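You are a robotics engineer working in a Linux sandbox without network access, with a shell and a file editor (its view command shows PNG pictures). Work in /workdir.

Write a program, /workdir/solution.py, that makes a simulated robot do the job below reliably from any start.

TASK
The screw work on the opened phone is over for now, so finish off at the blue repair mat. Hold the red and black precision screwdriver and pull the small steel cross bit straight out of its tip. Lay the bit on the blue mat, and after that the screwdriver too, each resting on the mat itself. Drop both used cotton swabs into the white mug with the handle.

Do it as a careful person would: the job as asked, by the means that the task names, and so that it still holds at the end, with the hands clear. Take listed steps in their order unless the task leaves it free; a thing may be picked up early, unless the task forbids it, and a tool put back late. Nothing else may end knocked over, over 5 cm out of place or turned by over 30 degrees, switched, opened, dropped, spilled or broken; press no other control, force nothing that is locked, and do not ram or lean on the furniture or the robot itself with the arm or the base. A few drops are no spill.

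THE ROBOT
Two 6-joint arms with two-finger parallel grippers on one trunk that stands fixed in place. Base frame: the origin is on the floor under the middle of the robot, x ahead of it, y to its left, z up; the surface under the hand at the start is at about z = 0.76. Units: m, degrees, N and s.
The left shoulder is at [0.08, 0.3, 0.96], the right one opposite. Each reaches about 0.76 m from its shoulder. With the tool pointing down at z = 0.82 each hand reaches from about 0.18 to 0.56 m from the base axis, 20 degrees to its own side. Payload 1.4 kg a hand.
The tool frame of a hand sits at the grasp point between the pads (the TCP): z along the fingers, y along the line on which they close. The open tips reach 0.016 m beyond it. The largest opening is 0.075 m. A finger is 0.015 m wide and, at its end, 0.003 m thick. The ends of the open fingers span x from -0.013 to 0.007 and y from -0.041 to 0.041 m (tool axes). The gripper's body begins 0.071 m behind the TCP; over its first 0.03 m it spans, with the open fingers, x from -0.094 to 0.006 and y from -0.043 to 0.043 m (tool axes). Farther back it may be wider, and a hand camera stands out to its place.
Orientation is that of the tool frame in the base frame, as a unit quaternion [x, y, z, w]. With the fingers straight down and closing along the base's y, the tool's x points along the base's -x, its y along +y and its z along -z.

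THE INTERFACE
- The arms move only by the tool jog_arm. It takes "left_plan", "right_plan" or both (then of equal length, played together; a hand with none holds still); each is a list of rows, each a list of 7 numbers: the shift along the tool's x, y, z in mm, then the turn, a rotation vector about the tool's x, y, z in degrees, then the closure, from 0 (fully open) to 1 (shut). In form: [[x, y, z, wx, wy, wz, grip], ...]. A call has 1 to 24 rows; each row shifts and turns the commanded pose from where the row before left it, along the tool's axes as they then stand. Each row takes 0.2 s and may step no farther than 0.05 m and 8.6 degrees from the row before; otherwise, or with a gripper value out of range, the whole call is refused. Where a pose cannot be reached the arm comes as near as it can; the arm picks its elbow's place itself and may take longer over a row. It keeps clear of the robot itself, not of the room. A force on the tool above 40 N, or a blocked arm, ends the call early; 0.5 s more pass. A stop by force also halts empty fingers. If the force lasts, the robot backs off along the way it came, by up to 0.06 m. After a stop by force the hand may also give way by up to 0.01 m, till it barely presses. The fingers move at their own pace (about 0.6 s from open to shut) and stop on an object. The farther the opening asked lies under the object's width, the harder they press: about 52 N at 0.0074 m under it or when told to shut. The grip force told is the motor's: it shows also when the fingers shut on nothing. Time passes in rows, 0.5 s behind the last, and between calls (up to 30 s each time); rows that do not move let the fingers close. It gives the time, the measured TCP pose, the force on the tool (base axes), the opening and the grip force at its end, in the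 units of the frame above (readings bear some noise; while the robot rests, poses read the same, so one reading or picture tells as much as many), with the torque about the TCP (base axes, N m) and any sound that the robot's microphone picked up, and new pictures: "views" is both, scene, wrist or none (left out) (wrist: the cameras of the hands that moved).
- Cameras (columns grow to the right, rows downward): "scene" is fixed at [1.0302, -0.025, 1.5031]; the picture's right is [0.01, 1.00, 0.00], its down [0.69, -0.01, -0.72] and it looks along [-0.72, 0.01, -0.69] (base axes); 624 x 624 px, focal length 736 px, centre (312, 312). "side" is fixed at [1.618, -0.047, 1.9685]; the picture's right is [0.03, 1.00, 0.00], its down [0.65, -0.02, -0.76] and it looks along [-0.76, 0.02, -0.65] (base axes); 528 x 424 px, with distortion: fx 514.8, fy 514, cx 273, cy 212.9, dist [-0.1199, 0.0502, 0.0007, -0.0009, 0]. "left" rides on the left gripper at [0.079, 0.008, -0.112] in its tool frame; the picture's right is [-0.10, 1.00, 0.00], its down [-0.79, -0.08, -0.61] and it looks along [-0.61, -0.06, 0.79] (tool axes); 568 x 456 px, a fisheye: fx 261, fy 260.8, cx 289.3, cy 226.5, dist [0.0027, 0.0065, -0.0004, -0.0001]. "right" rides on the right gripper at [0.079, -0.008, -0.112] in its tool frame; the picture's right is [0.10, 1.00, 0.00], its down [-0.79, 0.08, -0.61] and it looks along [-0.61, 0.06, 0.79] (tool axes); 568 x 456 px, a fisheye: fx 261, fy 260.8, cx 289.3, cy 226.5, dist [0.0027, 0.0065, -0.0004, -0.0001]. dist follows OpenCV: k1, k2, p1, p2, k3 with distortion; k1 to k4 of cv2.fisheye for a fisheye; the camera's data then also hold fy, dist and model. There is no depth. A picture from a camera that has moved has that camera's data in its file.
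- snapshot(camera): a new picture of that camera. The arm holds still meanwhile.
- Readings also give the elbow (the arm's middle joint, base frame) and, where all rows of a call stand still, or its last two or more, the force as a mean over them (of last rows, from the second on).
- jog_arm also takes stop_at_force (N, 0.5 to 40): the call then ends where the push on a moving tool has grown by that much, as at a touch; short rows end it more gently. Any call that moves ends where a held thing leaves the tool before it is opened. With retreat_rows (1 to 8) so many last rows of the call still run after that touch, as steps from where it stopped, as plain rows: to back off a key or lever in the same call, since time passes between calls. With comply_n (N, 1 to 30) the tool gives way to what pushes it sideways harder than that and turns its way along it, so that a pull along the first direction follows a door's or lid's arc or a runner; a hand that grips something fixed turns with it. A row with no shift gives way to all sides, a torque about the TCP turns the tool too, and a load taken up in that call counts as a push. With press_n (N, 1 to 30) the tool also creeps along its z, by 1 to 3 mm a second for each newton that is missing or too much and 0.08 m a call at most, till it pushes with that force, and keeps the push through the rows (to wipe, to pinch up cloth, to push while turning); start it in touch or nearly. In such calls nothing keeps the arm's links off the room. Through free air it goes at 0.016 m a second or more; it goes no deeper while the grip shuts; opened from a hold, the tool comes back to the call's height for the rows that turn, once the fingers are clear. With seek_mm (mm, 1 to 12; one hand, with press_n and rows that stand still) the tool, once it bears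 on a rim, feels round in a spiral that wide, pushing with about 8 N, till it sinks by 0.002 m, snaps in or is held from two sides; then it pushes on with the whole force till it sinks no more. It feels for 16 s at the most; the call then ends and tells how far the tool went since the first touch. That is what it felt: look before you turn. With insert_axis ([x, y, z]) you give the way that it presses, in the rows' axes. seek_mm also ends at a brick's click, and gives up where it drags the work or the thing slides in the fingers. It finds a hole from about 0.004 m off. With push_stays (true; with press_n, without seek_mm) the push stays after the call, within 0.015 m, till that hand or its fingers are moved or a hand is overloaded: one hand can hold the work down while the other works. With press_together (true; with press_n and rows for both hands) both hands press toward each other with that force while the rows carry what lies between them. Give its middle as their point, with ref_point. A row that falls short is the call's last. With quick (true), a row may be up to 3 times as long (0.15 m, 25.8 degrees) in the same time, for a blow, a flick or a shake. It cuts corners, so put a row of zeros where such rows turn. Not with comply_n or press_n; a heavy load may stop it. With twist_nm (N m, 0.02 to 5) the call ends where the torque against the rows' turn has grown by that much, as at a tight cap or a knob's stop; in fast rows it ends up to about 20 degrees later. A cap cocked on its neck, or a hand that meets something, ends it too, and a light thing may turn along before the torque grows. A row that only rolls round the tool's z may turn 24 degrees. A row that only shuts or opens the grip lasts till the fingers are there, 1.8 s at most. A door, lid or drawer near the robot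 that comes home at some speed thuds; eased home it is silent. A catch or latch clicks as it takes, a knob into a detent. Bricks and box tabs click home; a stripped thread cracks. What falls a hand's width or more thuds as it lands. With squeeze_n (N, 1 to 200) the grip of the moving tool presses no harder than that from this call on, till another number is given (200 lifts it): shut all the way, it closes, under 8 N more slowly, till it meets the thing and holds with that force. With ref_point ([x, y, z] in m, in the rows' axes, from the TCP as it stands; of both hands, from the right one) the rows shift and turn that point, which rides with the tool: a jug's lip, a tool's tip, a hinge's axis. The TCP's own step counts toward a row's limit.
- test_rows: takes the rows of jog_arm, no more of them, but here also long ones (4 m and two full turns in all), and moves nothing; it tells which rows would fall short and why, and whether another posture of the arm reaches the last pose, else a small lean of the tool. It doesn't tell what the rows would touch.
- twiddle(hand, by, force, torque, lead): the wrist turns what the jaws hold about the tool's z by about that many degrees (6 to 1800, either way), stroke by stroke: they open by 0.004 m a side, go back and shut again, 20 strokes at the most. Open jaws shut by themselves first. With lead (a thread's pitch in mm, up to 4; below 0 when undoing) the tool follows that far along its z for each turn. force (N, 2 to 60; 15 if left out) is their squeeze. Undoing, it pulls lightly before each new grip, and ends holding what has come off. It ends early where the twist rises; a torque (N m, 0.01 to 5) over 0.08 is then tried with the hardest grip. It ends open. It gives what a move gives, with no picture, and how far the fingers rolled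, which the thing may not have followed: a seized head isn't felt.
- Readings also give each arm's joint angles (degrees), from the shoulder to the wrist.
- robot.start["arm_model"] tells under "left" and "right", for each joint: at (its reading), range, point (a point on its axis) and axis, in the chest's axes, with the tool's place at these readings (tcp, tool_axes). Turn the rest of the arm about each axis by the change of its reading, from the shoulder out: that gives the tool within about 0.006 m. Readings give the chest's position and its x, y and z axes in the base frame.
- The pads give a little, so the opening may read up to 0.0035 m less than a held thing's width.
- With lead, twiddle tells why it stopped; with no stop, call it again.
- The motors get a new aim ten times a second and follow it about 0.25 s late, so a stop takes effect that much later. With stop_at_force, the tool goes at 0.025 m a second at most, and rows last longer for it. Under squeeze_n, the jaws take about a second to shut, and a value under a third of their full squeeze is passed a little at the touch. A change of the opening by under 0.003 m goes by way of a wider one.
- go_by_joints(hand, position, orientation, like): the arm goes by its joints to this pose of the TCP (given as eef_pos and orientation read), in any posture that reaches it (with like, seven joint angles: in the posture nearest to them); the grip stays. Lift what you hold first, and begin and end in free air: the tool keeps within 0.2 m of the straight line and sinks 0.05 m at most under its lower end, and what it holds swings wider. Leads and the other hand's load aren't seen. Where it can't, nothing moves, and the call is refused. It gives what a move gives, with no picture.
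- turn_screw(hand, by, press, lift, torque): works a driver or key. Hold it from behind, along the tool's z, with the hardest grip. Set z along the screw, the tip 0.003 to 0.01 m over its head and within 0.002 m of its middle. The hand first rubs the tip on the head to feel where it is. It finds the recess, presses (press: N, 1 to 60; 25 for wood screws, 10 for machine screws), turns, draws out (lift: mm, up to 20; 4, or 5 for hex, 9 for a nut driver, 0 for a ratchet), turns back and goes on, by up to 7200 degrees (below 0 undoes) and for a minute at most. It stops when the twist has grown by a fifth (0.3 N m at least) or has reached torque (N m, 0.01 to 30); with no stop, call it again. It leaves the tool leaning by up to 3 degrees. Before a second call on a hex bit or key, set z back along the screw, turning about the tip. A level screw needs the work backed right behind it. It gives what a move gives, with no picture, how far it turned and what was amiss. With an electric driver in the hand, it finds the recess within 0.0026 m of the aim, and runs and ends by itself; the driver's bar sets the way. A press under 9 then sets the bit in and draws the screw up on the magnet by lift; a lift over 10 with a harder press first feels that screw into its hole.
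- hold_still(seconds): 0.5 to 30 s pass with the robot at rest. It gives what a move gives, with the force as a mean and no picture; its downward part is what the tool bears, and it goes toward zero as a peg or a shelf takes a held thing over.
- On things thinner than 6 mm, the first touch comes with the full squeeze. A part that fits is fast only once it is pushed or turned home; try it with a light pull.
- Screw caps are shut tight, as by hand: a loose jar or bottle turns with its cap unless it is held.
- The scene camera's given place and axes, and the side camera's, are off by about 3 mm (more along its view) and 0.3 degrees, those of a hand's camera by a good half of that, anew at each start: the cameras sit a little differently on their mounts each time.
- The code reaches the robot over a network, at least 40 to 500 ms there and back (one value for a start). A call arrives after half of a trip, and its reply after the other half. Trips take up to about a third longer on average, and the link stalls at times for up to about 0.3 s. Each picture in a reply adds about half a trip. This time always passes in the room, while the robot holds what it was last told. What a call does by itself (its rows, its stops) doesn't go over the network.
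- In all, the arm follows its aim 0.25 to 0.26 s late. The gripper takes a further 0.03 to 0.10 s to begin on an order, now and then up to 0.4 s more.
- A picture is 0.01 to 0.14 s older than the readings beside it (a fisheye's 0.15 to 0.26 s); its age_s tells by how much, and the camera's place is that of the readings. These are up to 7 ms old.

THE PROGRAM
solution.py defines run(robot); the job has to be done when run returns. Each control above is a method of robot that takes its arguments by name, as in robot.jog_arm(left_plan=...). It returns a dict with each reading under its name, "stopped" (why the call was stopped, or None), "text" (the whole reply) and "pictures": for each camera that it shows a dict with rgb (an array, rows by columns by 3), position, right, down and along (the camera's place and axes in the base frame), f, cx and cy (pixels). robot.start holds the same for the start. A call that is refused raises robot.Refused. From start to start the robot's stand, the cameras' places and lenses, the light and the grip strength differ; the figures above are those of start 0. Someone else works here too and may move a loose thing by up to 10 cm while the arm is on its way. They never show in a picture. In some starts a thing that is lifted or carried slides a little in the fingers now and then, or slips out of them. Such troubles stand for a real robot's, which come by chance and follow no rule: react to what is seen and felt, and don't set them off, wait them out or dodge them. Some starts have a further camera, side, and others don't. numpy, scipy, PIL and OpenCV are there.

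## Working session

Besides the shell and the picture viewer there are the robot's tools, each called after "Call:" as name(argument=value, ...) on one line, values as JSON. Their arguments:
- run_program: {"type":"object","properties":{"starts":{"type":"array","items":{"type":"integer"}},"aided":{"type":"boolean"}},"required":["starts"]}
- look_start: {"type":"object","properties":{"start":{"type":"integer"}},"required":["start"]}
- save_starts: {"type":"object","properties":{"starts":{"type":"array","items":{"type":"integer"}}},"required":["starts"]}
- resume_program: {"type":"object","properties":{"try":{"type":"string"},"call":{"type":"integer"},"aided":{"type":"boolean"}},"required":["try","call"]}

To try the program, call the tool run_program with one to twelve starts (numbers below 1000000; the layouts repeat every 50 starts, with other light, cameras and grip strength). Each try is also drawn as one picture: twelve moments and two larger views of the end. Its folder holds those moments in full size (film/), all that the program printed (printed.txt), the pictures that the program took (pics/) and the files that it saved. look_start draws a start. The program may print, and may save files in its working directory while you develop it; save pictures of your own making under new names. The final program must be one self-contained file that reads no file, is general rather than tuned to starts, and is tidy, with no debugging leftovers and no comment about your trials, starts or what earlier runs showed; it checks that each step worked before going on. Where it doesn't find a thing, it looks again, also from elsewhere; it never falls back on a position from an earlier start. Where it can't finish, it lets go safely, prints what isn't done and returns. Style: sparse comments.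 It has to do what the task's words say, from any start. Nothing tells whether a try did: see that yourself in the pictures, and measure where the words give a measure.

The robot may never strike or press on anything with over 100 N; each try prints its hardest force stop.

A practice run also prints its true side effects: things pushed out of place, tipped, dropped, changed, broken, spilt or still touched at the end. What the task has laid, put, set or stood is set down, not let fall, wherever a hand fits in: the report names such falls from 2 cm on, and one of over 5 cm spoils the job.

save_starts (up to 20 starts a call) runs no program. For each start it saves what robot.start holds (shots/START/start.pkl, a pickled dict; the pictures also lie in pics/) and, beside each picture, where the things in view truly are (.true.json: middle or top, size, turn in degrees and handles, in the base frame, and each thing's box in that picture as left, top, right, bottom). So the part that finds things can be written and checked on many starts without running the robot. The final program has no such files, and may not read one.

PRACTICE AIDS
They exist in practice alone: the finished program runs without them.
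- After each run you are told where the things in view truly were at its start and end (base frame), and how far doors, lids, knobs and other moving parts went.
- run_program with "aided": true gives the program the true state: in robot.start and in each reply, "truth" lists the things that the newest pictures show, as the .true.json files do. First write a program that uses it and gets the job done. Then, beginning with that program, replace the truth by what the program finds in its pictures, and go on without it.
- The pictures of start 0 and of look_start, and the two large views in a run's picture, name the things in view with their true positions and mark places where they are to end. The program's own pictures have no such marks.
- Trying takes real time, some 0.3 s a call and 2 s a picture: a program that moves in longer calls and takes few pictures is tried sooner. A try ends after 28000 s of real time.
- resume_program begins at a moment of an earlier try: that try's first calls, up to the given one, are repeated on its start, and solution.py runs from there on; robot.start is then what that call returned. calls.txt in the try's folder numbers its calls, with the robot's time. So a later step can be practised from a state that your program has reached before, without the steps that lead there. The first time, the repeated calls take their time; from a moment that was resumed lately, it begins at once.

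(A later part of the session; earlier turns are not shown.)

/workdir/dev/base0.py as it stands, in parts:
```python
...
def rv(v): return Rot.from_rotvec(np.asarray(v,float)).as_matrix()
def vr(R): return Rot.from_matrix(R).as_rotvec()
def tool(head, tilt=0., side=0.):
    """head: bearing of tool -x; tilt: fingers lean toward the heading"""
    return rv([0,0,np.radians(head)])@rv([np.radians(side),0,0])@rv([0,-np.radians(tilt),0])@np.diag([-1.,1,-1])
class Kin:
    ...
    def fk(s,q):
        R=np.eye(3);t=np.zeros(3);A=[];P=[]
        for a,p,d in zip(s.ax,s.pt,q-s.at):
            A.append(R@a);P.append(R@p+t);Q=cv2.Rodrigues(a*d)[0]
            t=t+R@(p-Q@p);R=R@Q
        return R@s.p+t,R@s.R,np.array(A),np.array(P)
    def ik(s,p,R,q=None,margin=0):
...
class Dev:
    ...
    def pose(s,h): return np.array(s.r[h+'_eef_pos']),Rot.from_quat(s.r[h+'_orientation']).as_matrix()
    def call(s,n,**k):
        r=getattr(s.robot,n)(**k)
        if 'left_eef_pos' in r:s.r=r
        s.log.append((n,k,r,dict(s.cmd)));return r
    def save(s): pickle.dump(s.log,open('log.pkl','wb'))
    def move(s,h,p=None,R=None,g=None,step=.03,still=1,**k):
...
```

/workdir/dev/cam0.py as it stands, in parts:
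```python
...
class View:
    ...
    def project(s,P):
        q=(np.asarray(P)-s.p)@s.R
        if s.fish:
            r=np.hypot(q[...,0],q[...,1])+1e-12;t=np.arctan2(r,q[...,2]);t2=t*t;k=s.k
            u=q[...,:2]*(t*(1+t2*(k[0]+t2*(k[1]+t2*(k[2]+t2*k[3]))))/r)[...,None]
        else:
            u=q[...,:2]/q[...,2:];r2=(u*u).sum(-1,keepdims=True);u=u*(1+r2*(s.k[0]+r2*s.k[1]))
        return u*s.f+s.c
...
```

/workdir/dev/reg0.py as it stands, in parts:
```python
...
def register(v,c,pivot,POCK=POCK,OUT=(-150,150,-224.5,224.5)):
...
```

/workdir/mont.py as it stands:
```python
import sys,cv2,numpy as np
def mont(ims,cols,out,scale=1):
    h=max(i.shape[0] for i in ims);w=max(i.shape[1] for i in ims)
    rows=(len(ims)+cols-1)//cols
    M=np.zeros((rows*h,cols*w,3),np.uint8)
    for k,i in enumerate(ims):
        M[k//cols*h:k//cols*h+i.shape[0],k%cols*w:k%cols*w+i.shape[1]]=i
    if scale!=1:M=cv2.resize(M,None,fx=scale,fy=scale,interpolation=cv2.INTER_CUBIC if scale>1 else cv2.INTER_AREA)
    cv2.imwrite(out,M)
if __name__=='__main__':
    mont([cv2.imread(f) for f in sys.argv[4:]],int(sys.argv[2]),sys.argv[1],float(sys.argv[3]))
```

View /workdir/tmp/a.png

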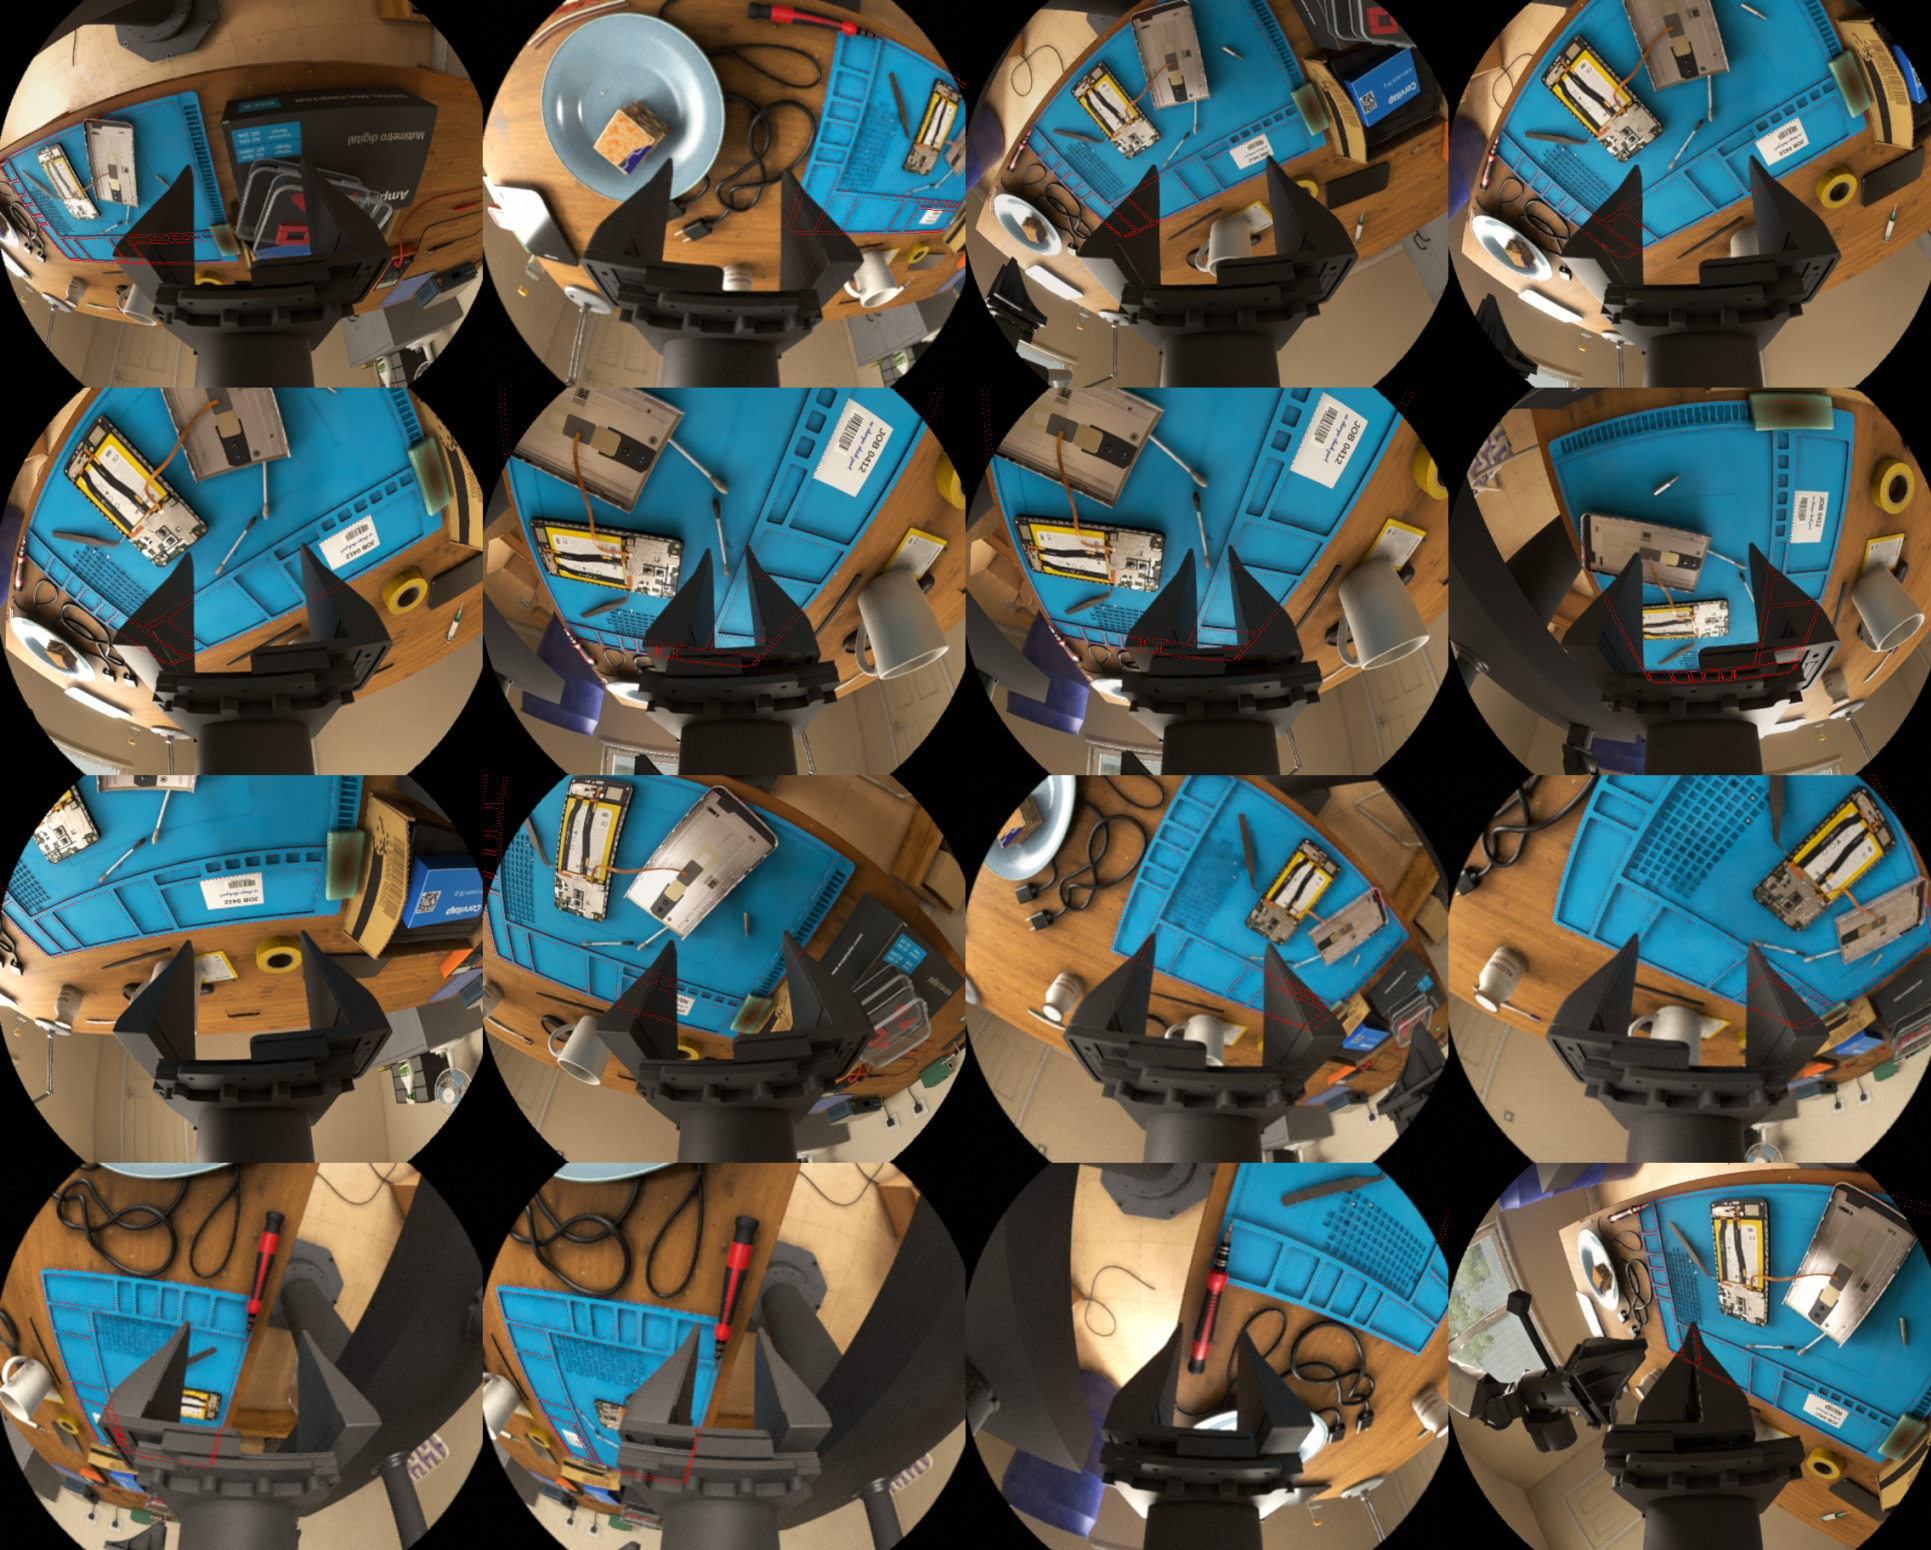

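```bash
cd /workdir; cat > tmp/r2.py <<'E'
import sys;sys.path[:0]=['dev','.']
from reg0 import *
from mont import mont
np.set_printoptions(precision=4, suppress=True, linewidth=200)
ims=[]
for s in range(40):
    d=pickle.load(open(f'shots/{s}/start.pkl','rb'))
    c=np.array([t for t in json.load(open(f'shots/{s}/pics/000_scene.true.json'))['things'] if 'mat' in t['name']][0]['centre'])
    t=[]
    for h in('left','right'):
        v=View(d['pictures'][h]);p=np.array(d[h+'_eef_pos']);R=Rot.from_quat(d[h+'_orientation']).as_matrix()
        if s<3:print(R.T@(v.p-p),(R.T@v.R).T.ravel(),v.f,v.c,v.k)
        if s<6:
            for sg in(-1,1):
                u=v.project(p+np.array([[x,sg*.0375,.016] for x in(.007,0,-.005)])@R.T)
                x0,y0=(u[0]-[20,12]).astype(int)
                im=cv2.resize(v.rgb[y0:y0+40,x0:x0+40,::-1],None,fx=7,fy=7,interpolation=cv2.INTER_CUBIC)
                im=(255*(im/255)**.6).astype(np.uint8)
                for w in u:cv2.circle(im,tuple(((w-[x0,y0]+.5)*7).astype(int)),2,(0,0,255))
                ims.append(im)
        x,o=register(v,c,p)
        t+=[h[0],(x[:3]*1e3).round(1),np.degrees(x[3:]).round(1),(abs(o['e'])<.7).sum(),len(o['e'])]
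    print(s,*t)
mont(ims[:18],6,'tmp/a.png')
E
time python3 tmp/r2.py
```

```text
[ 0.0785  0.0074 -0.1121] [-0.0979  0.9952 -0.0014 -0.787  -0.0783 -0.612  -0.6092 -0.0588  0.7909] [261.  260.8] [289.3 226.5] [ 0.0027  0.0065 -0.0004 -0.0001]
[ 0.0786 -0.0074 -0.1127] [ 0.0978  0.9952  0.0003 -0.7882  0.0776 -0.6105 -0.6076  0.0595  0.792 ] [261.  260.8] [289.3 226.5] [ 0.0027  0.0065 -0.0004 -0.0001]
0 l [1.6 0.9 1.4] [-0.1 -0.7 -1.2] 307 367 r [ 0.8  0.9 -1.6] [ 0.1  0.3 -1.2] 448 525
[ 0.0793  0.0076 -0.1118] [-0.0967  0.9953 -0.0003 -0.7859 -0.0765 -0.6136 -0.6108 -0.0591  0.7896] [261.  260.8] [289.3 226.5] [ 0.0027  0.0065 -0.0004 -0.0001]
[ 0.0787 -0.0078 -0.1124] [ 0.0984  0.9951  0.0003 -0.7871  0.078  -0.6119 -0.6089  0.06    0.7909] [261.  260.8] [289.3 226.5] [ 0.0027  0.0065 -0.0004 -0.0001]
1 l [-0.7 -0.6 -1.5] [-0.4  2.8  1.6] 452 500 r [ 0.4 -1.1 -5.4] [2.  0.8 1.8] 357 410
[ 0.0786  0.0078 -0.112 ] [-0.0974  0.9952  0.0018 -0.7868 -0.0759 -0.6126 -0.6095 -0.061   0.7904] [261.  260.8] [289.3 226.5] [ 0.0027  0.0065 -0.0004 -0.0001]
[ 0.0787 -0.0076 -0.1123] [ 0.0963  0.9954 -0.001  -0.7875  0.0756 -0.6117 -0.6088  0.0597  0.7911] [261.  260.8] [289.3 226.5] [ 0.0027  0.0065 -0.0004 -0.0001]
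2 l [ 1.3 -0.7 -2.7] [0.2 1.3 1.2] 343 365 r [-1.8 -0.2  3.1] [-0.6 -0.6 -1.2] 464 506
3 l [ 0.7  1.9 -2.6] [-0.2 -3.8 -2.3] 431 448 r [-2.1 -1.2  0.9] [-0.3  1.8 -2.2] 497 519
4 l [-1.4  1.2 -1.2] [ 2.2 -3.1 -0.3] 334 385 r [-2.   0.   1.2] [ 1.3  5.  -1.4] 448 496
5 l [-0.7  2.5  0.8] [1.3 1.2 1.9] 269 296 r [-1.4  0.6  0.9] [ 0.9 -0.2  1.1] 418 516
6 l [-0.4 -1.   1.4] [ 1.   2.3 -0.3] 452 503 r [ 1.4  0.5 -6.8] [-0.1  2.5 -1.7] 387 427
7 l [-0.4  2.4  2. ] [-1.5 -1.3 -3.3] 391 419 r [2.9 0.7 1.1] [ 1.3  2.7 -4.2] 525 569
8 l [-1.6  3.3 -0.5] [-0.6  1.  -3.6] 470 512 r [-1.4 -1.8  1.4] [ 0.  -3.2  4.2] 461 501
9 l [ 0.5 -0.2  0.9] [-0.9  0.5  0.9] 342 395 r [0.1 0.6 0. ] [-0.5 -1.7  1.8] 423 465
10 l [ 0.1 -1.  -1.1] [-0.4  2.6  1.5] 336 371 r [0.5 1.2 1.3] [2.7 1.6 0.3] 477 566
11 l [ 0.1 -0.6  0.7] [-1.6 -2.   1.6] 446 485 r [-3.9  2.   1.9] [ 0.7  6.4 -2.5] 379 411
12 l [-1.9  0.2  2.1] [-1.   0.2  1.3] 363 380 r [-0.  -0.8  0.5] [2.4 0.1 2.8] 543 612
13 l [-2.5  0.6  3.4] [-0.3  5.  -2.1] 479 505 r [ 1.1 -2.3  1.8] [ 2.3  1.3 -3.1] 473 525
14 l [-0.7  1.  -0.6] [1.1 0.8 1.2] 342 399 r [ 1.  -1.6  0.2] [-2.1 -0.6 -0.5] 399 458
15 l [ 0.3  3.3 -1.9] [ 0.4 -4.7 -0.5] 249 287 r [-3.7 -0.3  4.9] [ 1.1  0.9 -0.1] 425 555
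16 l [-2.5 -0.  -2.4] [-1.1  3.3  2.1] 437 478 r [ 0.9  2.3 -0.1] [1.1 3.  1.5] 345 402
17 l [-3.4 -0.6  3.6] [0.5 2.2 2.7] 323 357 r [ 1.6 -0.5  0.4] [0.4 0.2 1.9] 481 597
18 l [ 1.5 -0.4  0.1] [-0.7 -2.1  1.8] 421 444 r [-0.6 -2.7  3.8] [-1.6  1.6 -1.1] 457 497
19 l [ 1.7  1.5 -1.5] [ 0.1 -4.7  1.2] 461 505 r [-0.4  0.6 -0.8] [ 1.3 -0.9  0.5] 415 476
20 l [-0.3  0.4  0.8] [-2.8  0.2 -1.2] 468 529 r [ 1.2 -1.  -4.1] [-1.2 -8.8 -0.1] 475 526
21 l [ 0.5  0.2 -1.6] [ 1.5  2.  -1.4] 417 465 r [-3.   1.2 -0.8] [ 0.6 -4.3 -0.9] 343 386
22 l [-1.  -0.6  3.7] [ 1.7 -1.1 -0.1] 331 359 r [ 0.3 -0.9  0. ] [-1.7  0.4  4.5] 490 563
23 l [-0.6  0.7 -1.7] [-0.4  0.1  0.2] 439 462 r [-1.1 -0.1  5.2] [ 0.7 -0.2 -0.7] 486 528
24 l [-1.6  2.1  0.6] [1.4 1.7 4.5] 362 405 r [-0.9  0.3  1.2] [ 3.  -1.9 -0.4] 445 506
25 l [-0.3 -2.5 -0.8] [1.  1.3 2. ] 357 377 r [-2.7  1.7  2. ] [-3.   0.2 -2.3] 350 417
26 l [-2.7  2.   2.4] [ 1.7 -0.4 -4. ] 382 410 r [-5.1  0.6  3.2] [ 0.3  1.4 -3.8] 464 516
27 l [-0.7  0.3 -1.2] [-0.6  1.5  0.9] 341 367 r [ 6.2 -2.4 -1.4] [-0.5  0.3  3.7] 449 545
28 l [-1.  -1.7  1.6] [-0.4  0.7  0.5] 350 392 r [-2.  -0.8  0.3] [-0.2  3.2  0.9] 470 522
29 l [-0.8 -0.5 -0.4] [1.4 1.3 2. ] 456 499 r [-0.5 -2.  -1.3] [-3.5  0.1  4. ] 353 406
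30 l [-3.1  2.2  1. ] [-0.2 -5.5 -3.8] 379 404 r [-1.8 -0.   1.9] [1.1 2.2 3.8] 548 624
31 l [-2.8  1.4  0. ] [ 1.4 -5.5 -1.6] 418 439 r [ 2.2 -1.7  1.4] [-0.8  1.9  0.9] 464 516
32 l [-1.1  1.1 -0.1] [ 3.1 -0.1  0.4] 324 368 r [-4.1  2.9  3.3] [ 0.3 -1.2 -1.9] 423 496
33 l [-2.1  0.1  1.2] [-2.   0.1  0.7] 371 394 r [ 3.9 -0.4  1.9] [-0.6  1.9  0.2] 512 578
34 l [-0.5  1.3 -1. ] [ 2.3  1.6 -1.1] 414 440 r [-0.4  2.4  2.3] [ 0.4  3.  -4.3] 509 531
35 l [-0.5  0.5 -3.5] [1.2 2.2 0.1] 332 388 r [-0.6  0.8  1.7] [-1.4  0.2  0.7] 413 503
36 l [ 2.2 -0.3 -2.2] [-0.6  0.2 -0.7] 390 408 r [-1.4  0.9  5.8] [ 0.3 -2.1 -2.5] 465 500
37 l [0.6 0.1 0.1] [-0.8  2.4  3. ] 437 464 r [ 1.8 -0.3  1.7] [ 1.4  2.8 -0.2] 514 549
38 l [-2.7  0.1 -1.7] [-0.6  1.2  3.9] 335 402 r [-0.7  0.4 -2.2] [ 0.6  1.4 -2.7] 431 501
39 l [-2.2 -0.8  3.3] [ 1.3 -1.7 -0.2] 435 455 r [ 0.4  0.9 -0.3] [-0.2  2.1  1.1] 504 528
real	0m5.143s
user	0m4.976s
sys	0m0.266s
```

View /workdir/tmp/a.png

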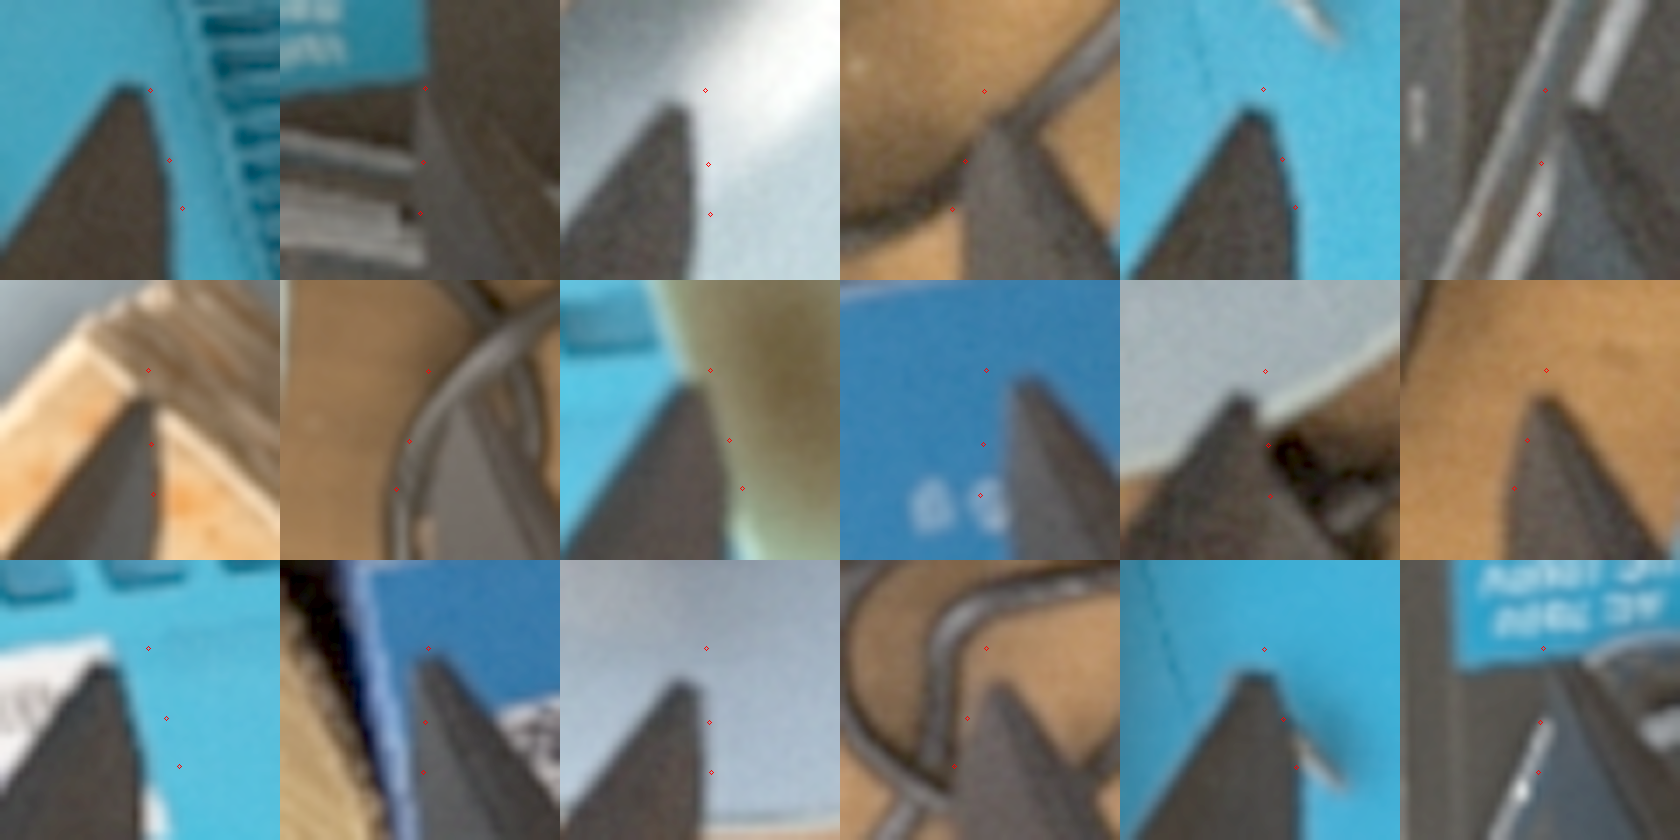

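```bash
cd /workdir; cat > tmp/j.py <<'E'
import sys;sys.path[:0]=['dev','.']
from base0 import *
log=pickle.load(open(sys.argv[1],'rb'));st=log[0][2]
K={h:Kin(st['arm_model'][h],np.array(st['chest position'])) for h in('left','right')}
prev={}
for i,(n,k,r,cmd) in enumerate(log):
    for h in K:
        if h+'_plan' in k:
            q0=np.radians(r[h+'_joint angles'])[K[h].idx]
            qm,_=K[h].ik(np.array(r[h+'_eef_pos']),Rot.from_quat(r[h+'_orientation']).as_matrix(),q0)
            qc,_=K[h].ik(*cmd[h],qm)
            print(i,h[0],'defl',np.degrees(qc-qm).round(2),'moved',np.degrees(qm-prev.get(h,K[h].at)).round(2),'mod',np.degrees(abs(qm-q0).max()).round(2));prev[h]=qm
E
python3 tmp/j.py runs/003_start0/log.pkl
```

```text
1 l defl [-0.27 -0.4  -0.94  0.65 -0.34  0.07] moved [ 0.   -3.18 -9.25 13.15  0.01  0.17] mod 0.06
2 r defl [-0.08 -0.74 -0.3   0.13 -0.12  0.15] moved [ -0.14  -1.5  -10.21  12.79  -0.23   0.09] mod 0.05
3 l defl [-0.25 -0.41 -0.88  0.6  -0.34  0.09] moved [-0.02  0.01 -0.06  0.05  0.   -0.02] mod 0.06
4 l defl [-0.25 -0.43 -0.86  0.6  -0.34  0.09] moved [-0.    0.02 -0.02  0.    0.   -0.  ] mod 0.06
5 l defl [-0.23 -0.45 -0.82  0.58 -0.34 -0.01] moved [-0.02  0.02 -0.04  0.03 -0.    0.1 ] mod 0.07
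6 l defl [ 0.22  0.94 -0.93  0.6   0.08 -0.29] moved [ 25.94  36.19 -53.84  16.35  -0.43   1.68] mod 0.09
7 l defl [ 0.21  1.22 -1.75  0.46  0.14  0.01] moved [  5.67  14.92 -10.53  -3.7   -0.06   0.36] mod 0.16
8 l defl [ 0.17  0.33  0.55 -0.12  0.13 -0.04] moved [  0.04   1.43   8.04 -10.31   0.02   0.04] mod 0.22
9 l defl [ 0.2  -1.1   0.39 -0.06 -0.28 -0.24] moved [  1.92  -2.28  10.77 -15.16  -5.3  -36.43] mod 0.09
10 l defl [ 0.1  -0.67 -0.46  0.36 -0.28 -0.19] moved [-0.02  0.02  0.01 -0.02 -0.01 -0.18] mod 0.17
11 l defl [ 0.02 -0.27 -0.82  0.53 -0.17 -0.13] moved [-0.05  0.06 -0.53  0.25 -0.13 -0.19] mod 0.14
12 l defl [ 0.05  0.08 -0.19  0.13 -0.28 -0.12] moved [-0.16  0.15 -1.57  0.86  0.09 -0.14] mod 0.23
13 l defl [-0.05  0.61 -0.54  0.41 -0.29 -0.23] moved [-0.03 -0.06 -0.55  0.15 -0.01 -0.01] mod 0.08
14 l defl [-0.12  0.98 -0.94  0.55 -0.28 -0.06] moved [-0.05  0.12 -0.51  0.29 -0.03 -0.3 ] mod 0.05
15 l defl [-0.2   0.69 -0.58  0.5  -0.28 -0.17] moved [-0.05  0.8  -1.35  0.53 -0.01 -0.02] mod 0.13
16 l defl [-0.1   0.21  0.36  0.05 -0.27 -0.07] moved [ 0.03 -0.   -0.02  0.02  0.    0.03] mod 0.25
17 l defl [ 0.01 -0.09  0.38  0.08 -0.26 -0.01] moved [ 0.02 -0.19  0.92 -0.49  0.01  0.07] mod 0.27
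18 l defl [ 0.04 -0.67  0.52 -0.17 -0.15  0.14] moved [ 0.1   0.1   0.77 -0.18 -0.1  -0.02] mod 0.12
19 l defl [ 0.09 -1.08  0.49 -0.21 -0.26  0.22] moved [ 0.08 -0.08  0.94 -0.41  0.13  0.05] mod 0.07
20 l defl [ 0.12 -1.22  0.47 -0.17 -0.26  0.34] moved [ 0.1  -0.34  0.92 -0.47  0.01  0.  ] mod 0.1
21 l defl [ 0.24 -1.17  0.56 -0.31 -0.24  0.37] moved [ 0.01 -0.5   0.76 -0.27  0.    0.1 ] mod 0.09
22 l defl [ 0.29 -1.02  0.17  0.04 -0.12  0.41] moved [-0.05 -0.29  0.19 -0.01 -0.12 -0.04] mod 0.16
23 l defl [ 0.24 -1.03 -0.    0.34 -0.24  0.36] moved [ 0.06 -0.13 -0.03  0.04  0.12  0.05] mod 0.13
24 l defl [ 0.28 -1.11 -0.21  0.5  -0.12  0.4 ] moved [-0.04 -0.04 -0.05  0.21 -0.12 -0.04] mod 0.1
25 l defl [ 0.22 -0.81 -0.57  0.69 -0.24  0.34] moved [ 0.06 -0.42  0.14  0.16  0.12  0.06] mod 0.21
26 l defl [ 0.21 -0.87 -0.76  0.59 -0.24  0.34] moved [ 0.01 -0.07 -0.05  0.46  0.   -0.01] mod 0.17
27 l defl [ 0.25 -0.92 -0.69  0.56 -0.12  0.38] moved [-0.04 -0.07 -0.32  0.39 -0.12 -0.04] mod 0.09
28 l defl [ 0.26 -0.84 -0.37  0.16 -0.13  0.38] moved [-0.01  0.02 -0.04  0.02 -0.   -0.01] mod 0.09
29 l defl [ 0.25 -0.73 -0.14 -0.17 -0.13  0.37] moved [ 0.01  0.02 -0.02 -0.01  0.    0.01] mod 0.11
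30 l defl [ 0.22 -0.6   0.07 -0.17 -0.13  0.33] moved [ 0.02  0.01  0.01 -0.36  0.    0.04] mod 0.12
31 l defl [ 0.2  -0.43  0.04 -0.18 -0.24  0.31] moved [ 0.03 -0.04  0.26 -0.34  0.12  0.02] mod 0.08
32 l defl [ 0.16 -0.35  0.33 -0.33 -0.25  0.27] moved [ 0.03  0.06 -0.09 -0.2   0.    0.05] mod 0.13
33 l defl [ 0.19 -0.15  0.14 -0.11 -0.13  0.28] moved [-0.03 -0.06  0.42 -0.58 -0.12 -0.01] mod 0.09
35 l defl [-0.04 -0.84  0.65 -0.3   0.1  -0.2 ] moved [ -4.06 -22.6   29.     2.21   5.48 -25.22] mod 0.12
36 l defl [-0.38  0.49 -0.09 -0.48 -0.01  0.19] moved [ -9.93   6.08 -11.51 -13.92   6.66  78.24] mod 0.12
37 l defl [ 0.   -0.87  0.35  0.09 -0.4   0.2 ] moved [  0.89 -12.14  21.08  10.35  -6.15  32.35] mod 0.1
38 l defl [-0.24 -0.96  0.04 -0.16 -0.08 -0.58] moved [ -7.39  -6.46 -11.73  18.84  -0.31 -36.85] mod 0.11
39 r defl [ 0.3   0.23  0.09 -0.1  -0.07  0.37] moved [ 29.55  13.41 -19.41   4.86  -0.05   4.71] mod 0.14
40 r defl [-0.4   0.66  0.49 -0.38 -0.24 -0.58] moved [ -0.37   7.34   5.95 -23.84  -0.04  -5.1 ] mod 0.11
41 r defl [ 0.19 -0.16  0.14  0.12  0.4  -0.25] moved [  1.51 -43.87  56.28  -1.74  -0.43 -68.25] mod 0.1
42 r defl [ 0.25  0.86  0.32 -0.83  0.36  0.06] moved [  0.3    2.22   9.57 -12.04   0.03   0.05] mod 0.09
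43 r defl [-0.14  0.15 -0.33  0.2   0.11  0.53] moved [-13.     5.49 -18.07  12.92   0.26  76.14] mod 0.06
44 r defl [-0.   -0.45  0.35 -0.3   0.11  0.39] moved [ -7.79  -7.65  21.81 -13.73  -0.    82.49] mod 0.09
45 r defl [ 0.29  0.61 -0.51  0.46  0.13 -0.17] moved [ 13.63  18.9  -46.34  26.48  -0.01 -65.52] mod 0.13
46 r defl [-0.19  0.55 -0.54 -0.13 -0.49  0.55] moved [ -5.56  12.33  -1.45 -27.49 -41.6   -0.06] mod 0.19
47 l defl [ 0.09 -0.03  0.81 -0.35 -0.43  0.26] moved [  7.62   3.34  17.89 -42.5  -40.96  14.61] mod 0.17
49 r defl [-0.01 -0.83 -0.53  0.24 -0.1   0.08] moved [-0.18 -0.1  -2.44  3.54 -0.39  0.48] mod 0.14
50 l defl [-0.09  0.29  0.27 -0.21  0.28  0.08] moved [  9.08   5.06   1.23 -12.99   2.8   10.79] mod 0.22
```

```bash
cd /workdir; cat > dev/e2.py <<'E'
def run(robot):
    d=Dev(robot);st=robot.start
    K={h:Kin(st['arm_model'][h],np.array(st['chest position'])) for h in('left','right')}
    D=np.radians([.25,1.,.7,.45,.3,.4])
    def play(h,poses,**k):
        p0,R0=d.cmd[h];rows=[]
        for p,R in poses:
            rows.append([*map(float,R0.T@(p-p0)*1000),*map(float,np.degrees(vr(R0.T@R))),d.g[h]]);p0,R0=p,R
        d.cmd[h]=(p0,R0);d.call('jog_arm',**{h+'_plan':rows},**k)
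    def jac(h):
        p,R,A,P=K[h].fk(np.radians(d.r[h+'_joint angles'])[K[h].idx]);return np.r_[np.cross(A,p-P).T,A.T]
    def off(J,p,R,dq):
        e=J@dq;return p+e[:3],rv(e[3:])@R
    def err(h,p,R):
        q,Q=d.pose(h);return np.r_[p-q,vr(R@Q.T)]
    try:
        for h in('left','right'):
            d.move(h,d.cmd[h][0]+[0,0,.06],tool(0))
        rng=np.random.default_rng(0)
        for h,c,R in(('left',np.array([.44,.04,.85]),tool(0,15,-45)),('right',np.array([.46,-.08,.83]),tool(10,10))):
            d.move(h,[c[0]-.04,c[1],.94],R);d.move(h,c,R,views='wrist')
            for mode in('dither1','dither2','pulse'):
                for t in range(5):
                    p=c+rng.uniform(-1,1,3)*(.015 if t%2 else .003);J=jac(h);out=[]
                    play(h,[(p,R)]*2);out.append(err(h,p,R))
                    for it in range(3):
                        if mode=='dither1':
                            play(h,[off(J,p,R,D*[1,1,-1,1,1,1]*a*(-1)**i) for i,a in enumerate(np.linspace(2,0,12))])
                        elif mode=='dither2':
                            play(h,[off(J,p,R,D*[1,1,-1,1,1,1]*a*(-1)**i) for i,a in enumerate(np.linspace(1.3,0,10)) for _ in range(2)])
                        else:
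                            dq=np.linalg.solve(J,err(h,p,R))
                            play(h,[off(J,p,R,.8*D*np.clip(dq/np.radians(.1),-1,1))]*3+[(p,R)])
                        out.append(err(h,p,R))
                    print(mode,*[(e[:3]*1000).round(1) for e in out],np.degrees(np.linalg.solve(J,out[-1])).round(2))
                d.call('snapshot',camera=h)
            if h=='left':
                d.move('left',[.46,.09,.84],tool(-69,10),g=.7,views='wrist')
                d.move('left',[.43,.14,.82],tool(-33,0),g=.7,views='wrist')
                d.move('left',[.40,.14,.92],tool(-20,10),g=.7)
                d.move('left',[.62,.09,.95],tool(-20,65),g=1,views='both')
                d.move('left',[.36,.22,.96],tool(0,0),g=0)
        d.move('right',[.35,-.1,.88],tool(-10,0),g=.5,views='wrist')
        d.move('right',[.28,-.17,.84],tool(-80,0),g=.5,views='wrist')
        for p in([.227,-.216,.785],[.227,-.166,.785],[.227,-.166,.85],[.20,-.166,.785]):
            R=d.cmd['right'][1]
            r=d.call('test_rows',right_plan=[[*map(float,R.T@(p-d.cmd['right'][0])*1000),0,0,0,.5]]);print({k:v for k,v in r.items() if k not in('truth',)})
    finally: d.save()
E
cat dev/base0.py dev/e2.py > solution.py
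```

```text
(no output)
```

Call:
run_program(starts=[4])

```text
start 4: the program ran to its end; ended at 384 s after 143 calls; force stops 0; side effects: none; picture: runs/004_start4/film.png
truly, at the start (base frame, m): precision screwdriver middle [0.277, -0.166, 0.772], turned 10.0 degrees; silicone repair mat middle [0.418, 0.078, 0.763], turned -90.0 degrees; used cotton swab middle [0.459, 0.087, 0.765], turned -69.0 degrees; mug middle [0.658, 0.054, 0.808], turned -90.0 degrees; used cotton swab middle [0.42, 0.149, 0.765], turned 147.0 degrees; pry pick middle [0.36, 0.398, 0.855], turned -80.0 degrees; wrapper scrap middle [0.439, -0.35, 0.791], turned -131.0 degrees; cracker middle [0.421, -0.365, 0.789], turned -133.0 degrees; cracker middle [0.42, -0.362, 0.784], turned -129.0 degrees; cracker middle [0.42, -0.36, 0.78], turned -131.0 degrees; foam pad case lid middle [0.378, 0.395, 0.851], turned to -0.0 degrees (shut 0.0, open 170.0); cracker middle [0.419, -0.357, 0.775], turned -134.0 degrees; cracker middle [0.419, -0.355, 0.771], turned -131.0 degrees; plastic spacer frame middle [0.395, 0.388, 0.857], turned -100.0 degrees; black foam pad middle [0.378, 0.395, 0.837], turned -109.0 degrees; foam pad case middle [0.378, 0.395, 0.84], turned -109.0 degrees
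truly, at the end (base frame, m): precision screwdriver middle [0.277, -0.166, 0.772], turned 10.0 degrees; silicone repair mat middle [0.418, 0.078, 0.763], turned -90.0 degrees; used cotton swab middle [0.459, 0.087, 0.765], turned -69.0 degrees; mug middle [0.658, 0.054, 0.808], turned -90.0 degrees; used cotton swab middle [0.42, 0.149, 0.765], turned 147.0 degrees; screwdriver swivel cap middle [0.28, -0.233, 0.769], turned to 0.0 degrees (shut 0.0, open 360.0); cross bit middle [0.274, -0.108, 0.775], turned 10.0 degrees; thin black cable middle [0.323, -0.25, 0.763]; tweezer leaf middle [0.34, -0.039, 0.767], turned to 3.2 degrees (shut 3.0, open 0.0); bent tweezers middle [0.345, -0.031, 0.763], turned 41.0 degrees; tiny screw middle [0.364, -0.041, 0.763], turned -90.0 degrees; black extension lead middle [0.451, -0.228, 0.765]; tiny screw middle [0.381, -0.032, 0.763], turned -30.0 degrees; star bit middle [0.378, 0.23, 0.765], turned 117.0 degrees; plastic spacer frame middle [0.395, 0.388, 0.857], turned -100.0 degrees; back cover middle [0.339, 0.162, 0.769], turned 70.0 degrees
truly, parts that move: foam pad case lid turns from 0 (shut) to 170 (open) degrees: -0 at the start, -0 to -0 on the way, -0 at the end; pry pick case lid turns from 0 (shut) to 170 (open) degrees: -0 at the start, -0 to -0 on the way, -0 at the end; tweezer leaf turns from 3 (shut) to 0 (open) degrees: 3.2 at the start, 3.2 to 3.2 on the way, 3.2 at the end; battery plug turns from 0 (shut) to 80 (open) degrees: -0 at the start, -0 to -0 on the way, -0 at the end; screwdriver swivel cap turns from 0 (shut) to 360 (open) degrees: 0 at the start, 0 to 0 on the way, 0 at the end
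]
dither1 [ 1.5 -1.7 -5.9] [ 1.3 -1.3  1.6] [ 1.4 -1.6  1.3] [1.9 0.1 2.7] [-0.04 -0.43  0.12 -0.34  0.22  0.05]
dither1 [ 1.6 -1.7  6.2] [ 0.9 -1.6  2.4] [-0.5 -1.6 -0.6] [ 0.1 -2.   1.2] [-0.2  -0.54  0.68 -0.38 -0.02 -0.31]
dither1 [-2.7 -1.1 -5.9] [ 1.8 -1.6  4.2] [ 0.6 -1.2  0.7] [ 0.4 -1.6  0.7] [-0.19 -0.38  0.51 -0.36 -0.01 -0.18]
dither2 [ 1.  -1.   4.4] [-0.9 -1.7  0. ] [-1.1 -2.6 -2.7] [ 1.1 -1.2 -0.3] [-0.14  0.09 -0.11 -0.01  0.17 -0.01]
dither2 [ 2.9 -2.2  3.8] [ 0.1 -2.3  1.1] [ 1.3 -1.3  1.2] [ 1.2 -0.7  1.1] [-0.12 -0.36  0.4  -0.47  0.11  0.1 ]
dither2 [-1.5  0.9 -2.1] [ 1.6 -0.5  2.5] [ 0.7 -1.3  0.6] [2.9 0.2 2.9] [-0.15 -0.04 -0.61  0.17 -0.02 -0.04]
dither2 [-1.   1.3  5.8] [ 0.4 -1.1 -1.5] [ 1.5 -0.9  1.5] [3.2 0.1 3.4] [-0.17 -0.17 -0.51  0.09  0.04 -0.06]
dither2 [ 0.8 -2.9 -6.1] [ 0.6 -1.6  0.1] [ 1.8 -0.4  2.5] [ 1.2 -0.3  1. ] [-0.1  -0.18  0.07 -0.21  0.07  0.14]
pulse [ 0.8 -1.9  3.6] [ 0.9 -1.1  4.4] [ 2.7 -0.5  4.2] [ 2.  -1.2  3.1] [-0.21 -0.11 -0.53  0.46  0.11  0.03]
pulse [-0.2 -4.2 -4.9] [ 0.6 -2.3  0.6] [ 1.9 -2.2  0.8] [ 1.7 -0.8  2.6] [-0.17 -0.26 -0.16  0.09  0.06  0.07]
pulse [1.4 2.3 8.9] [1.  0.6 2.8] [0.6 0.2 1. ] [0.7 0.7 1.8] [ 0.07 -0.05 -0.33  0.22  0.14  0.19]
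pulse [0.2 0.7 2.2] [-0.6  0.  -0.6] [-0.1 -0.6 -0.2] [1.2 0.1 0.8] [-0.06 -0.16  0.09 -0.31 -0.06 -0.17]
pulse [ 1.5 -2.5 -4.2] [ 1.  -0.2  3. ] [-0.6 -1.3  3.2] [1.3 0.2 6. ] [-0.06 -0.58 -0.36  0.46  0.01  0.06]
138 right t 378.6 cmd [ 0.35 -0.1   0.88] err [ 2.5 -2.4 -4.1] [-0.2  0.1  0.4] F [4.4, 1.1, 0.5] op 0.038 0.0 None
139 right t 381.9 cmd [ 0.28 -0.17  0.84] err [-1.7  0.9 -1.6] [-0.4  0.3  0.7] F [2.7, 2.0, 0.1] op 0.038 0.0 None
{'stopped': None, 'text': 'every row is in reach', 'every row is in reach': '', 'pictures': {}}
{'stopped': None, 'text': 'every row is in reach', 'every row is in reach': '', 'pictures': {}}
{'stopped': None, 'text': 'every row is in reach', 'every row is in reach': '', 'pictures': {}}
{'stopped': None, 'text': "right hand would fall short: row 1 (row 1: the arm would meet the robot's body; short by 0.012 m and 0.0 degrees; no clear posture reaches the last pose from here; it does with the tool turned by [-3.0, 15.0, 0.0] degrees about the base axes)", 'right hand would fall short': "row 1 (row 1: the arm would meet the robot's body; short by 0.012 m and 0.0 degrees; no clear posture reaches the last pose from here; it does with the tool turned by [-3.0, 15.0, 0.0] degrees about the base axes)", 'pictures': {}}
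```

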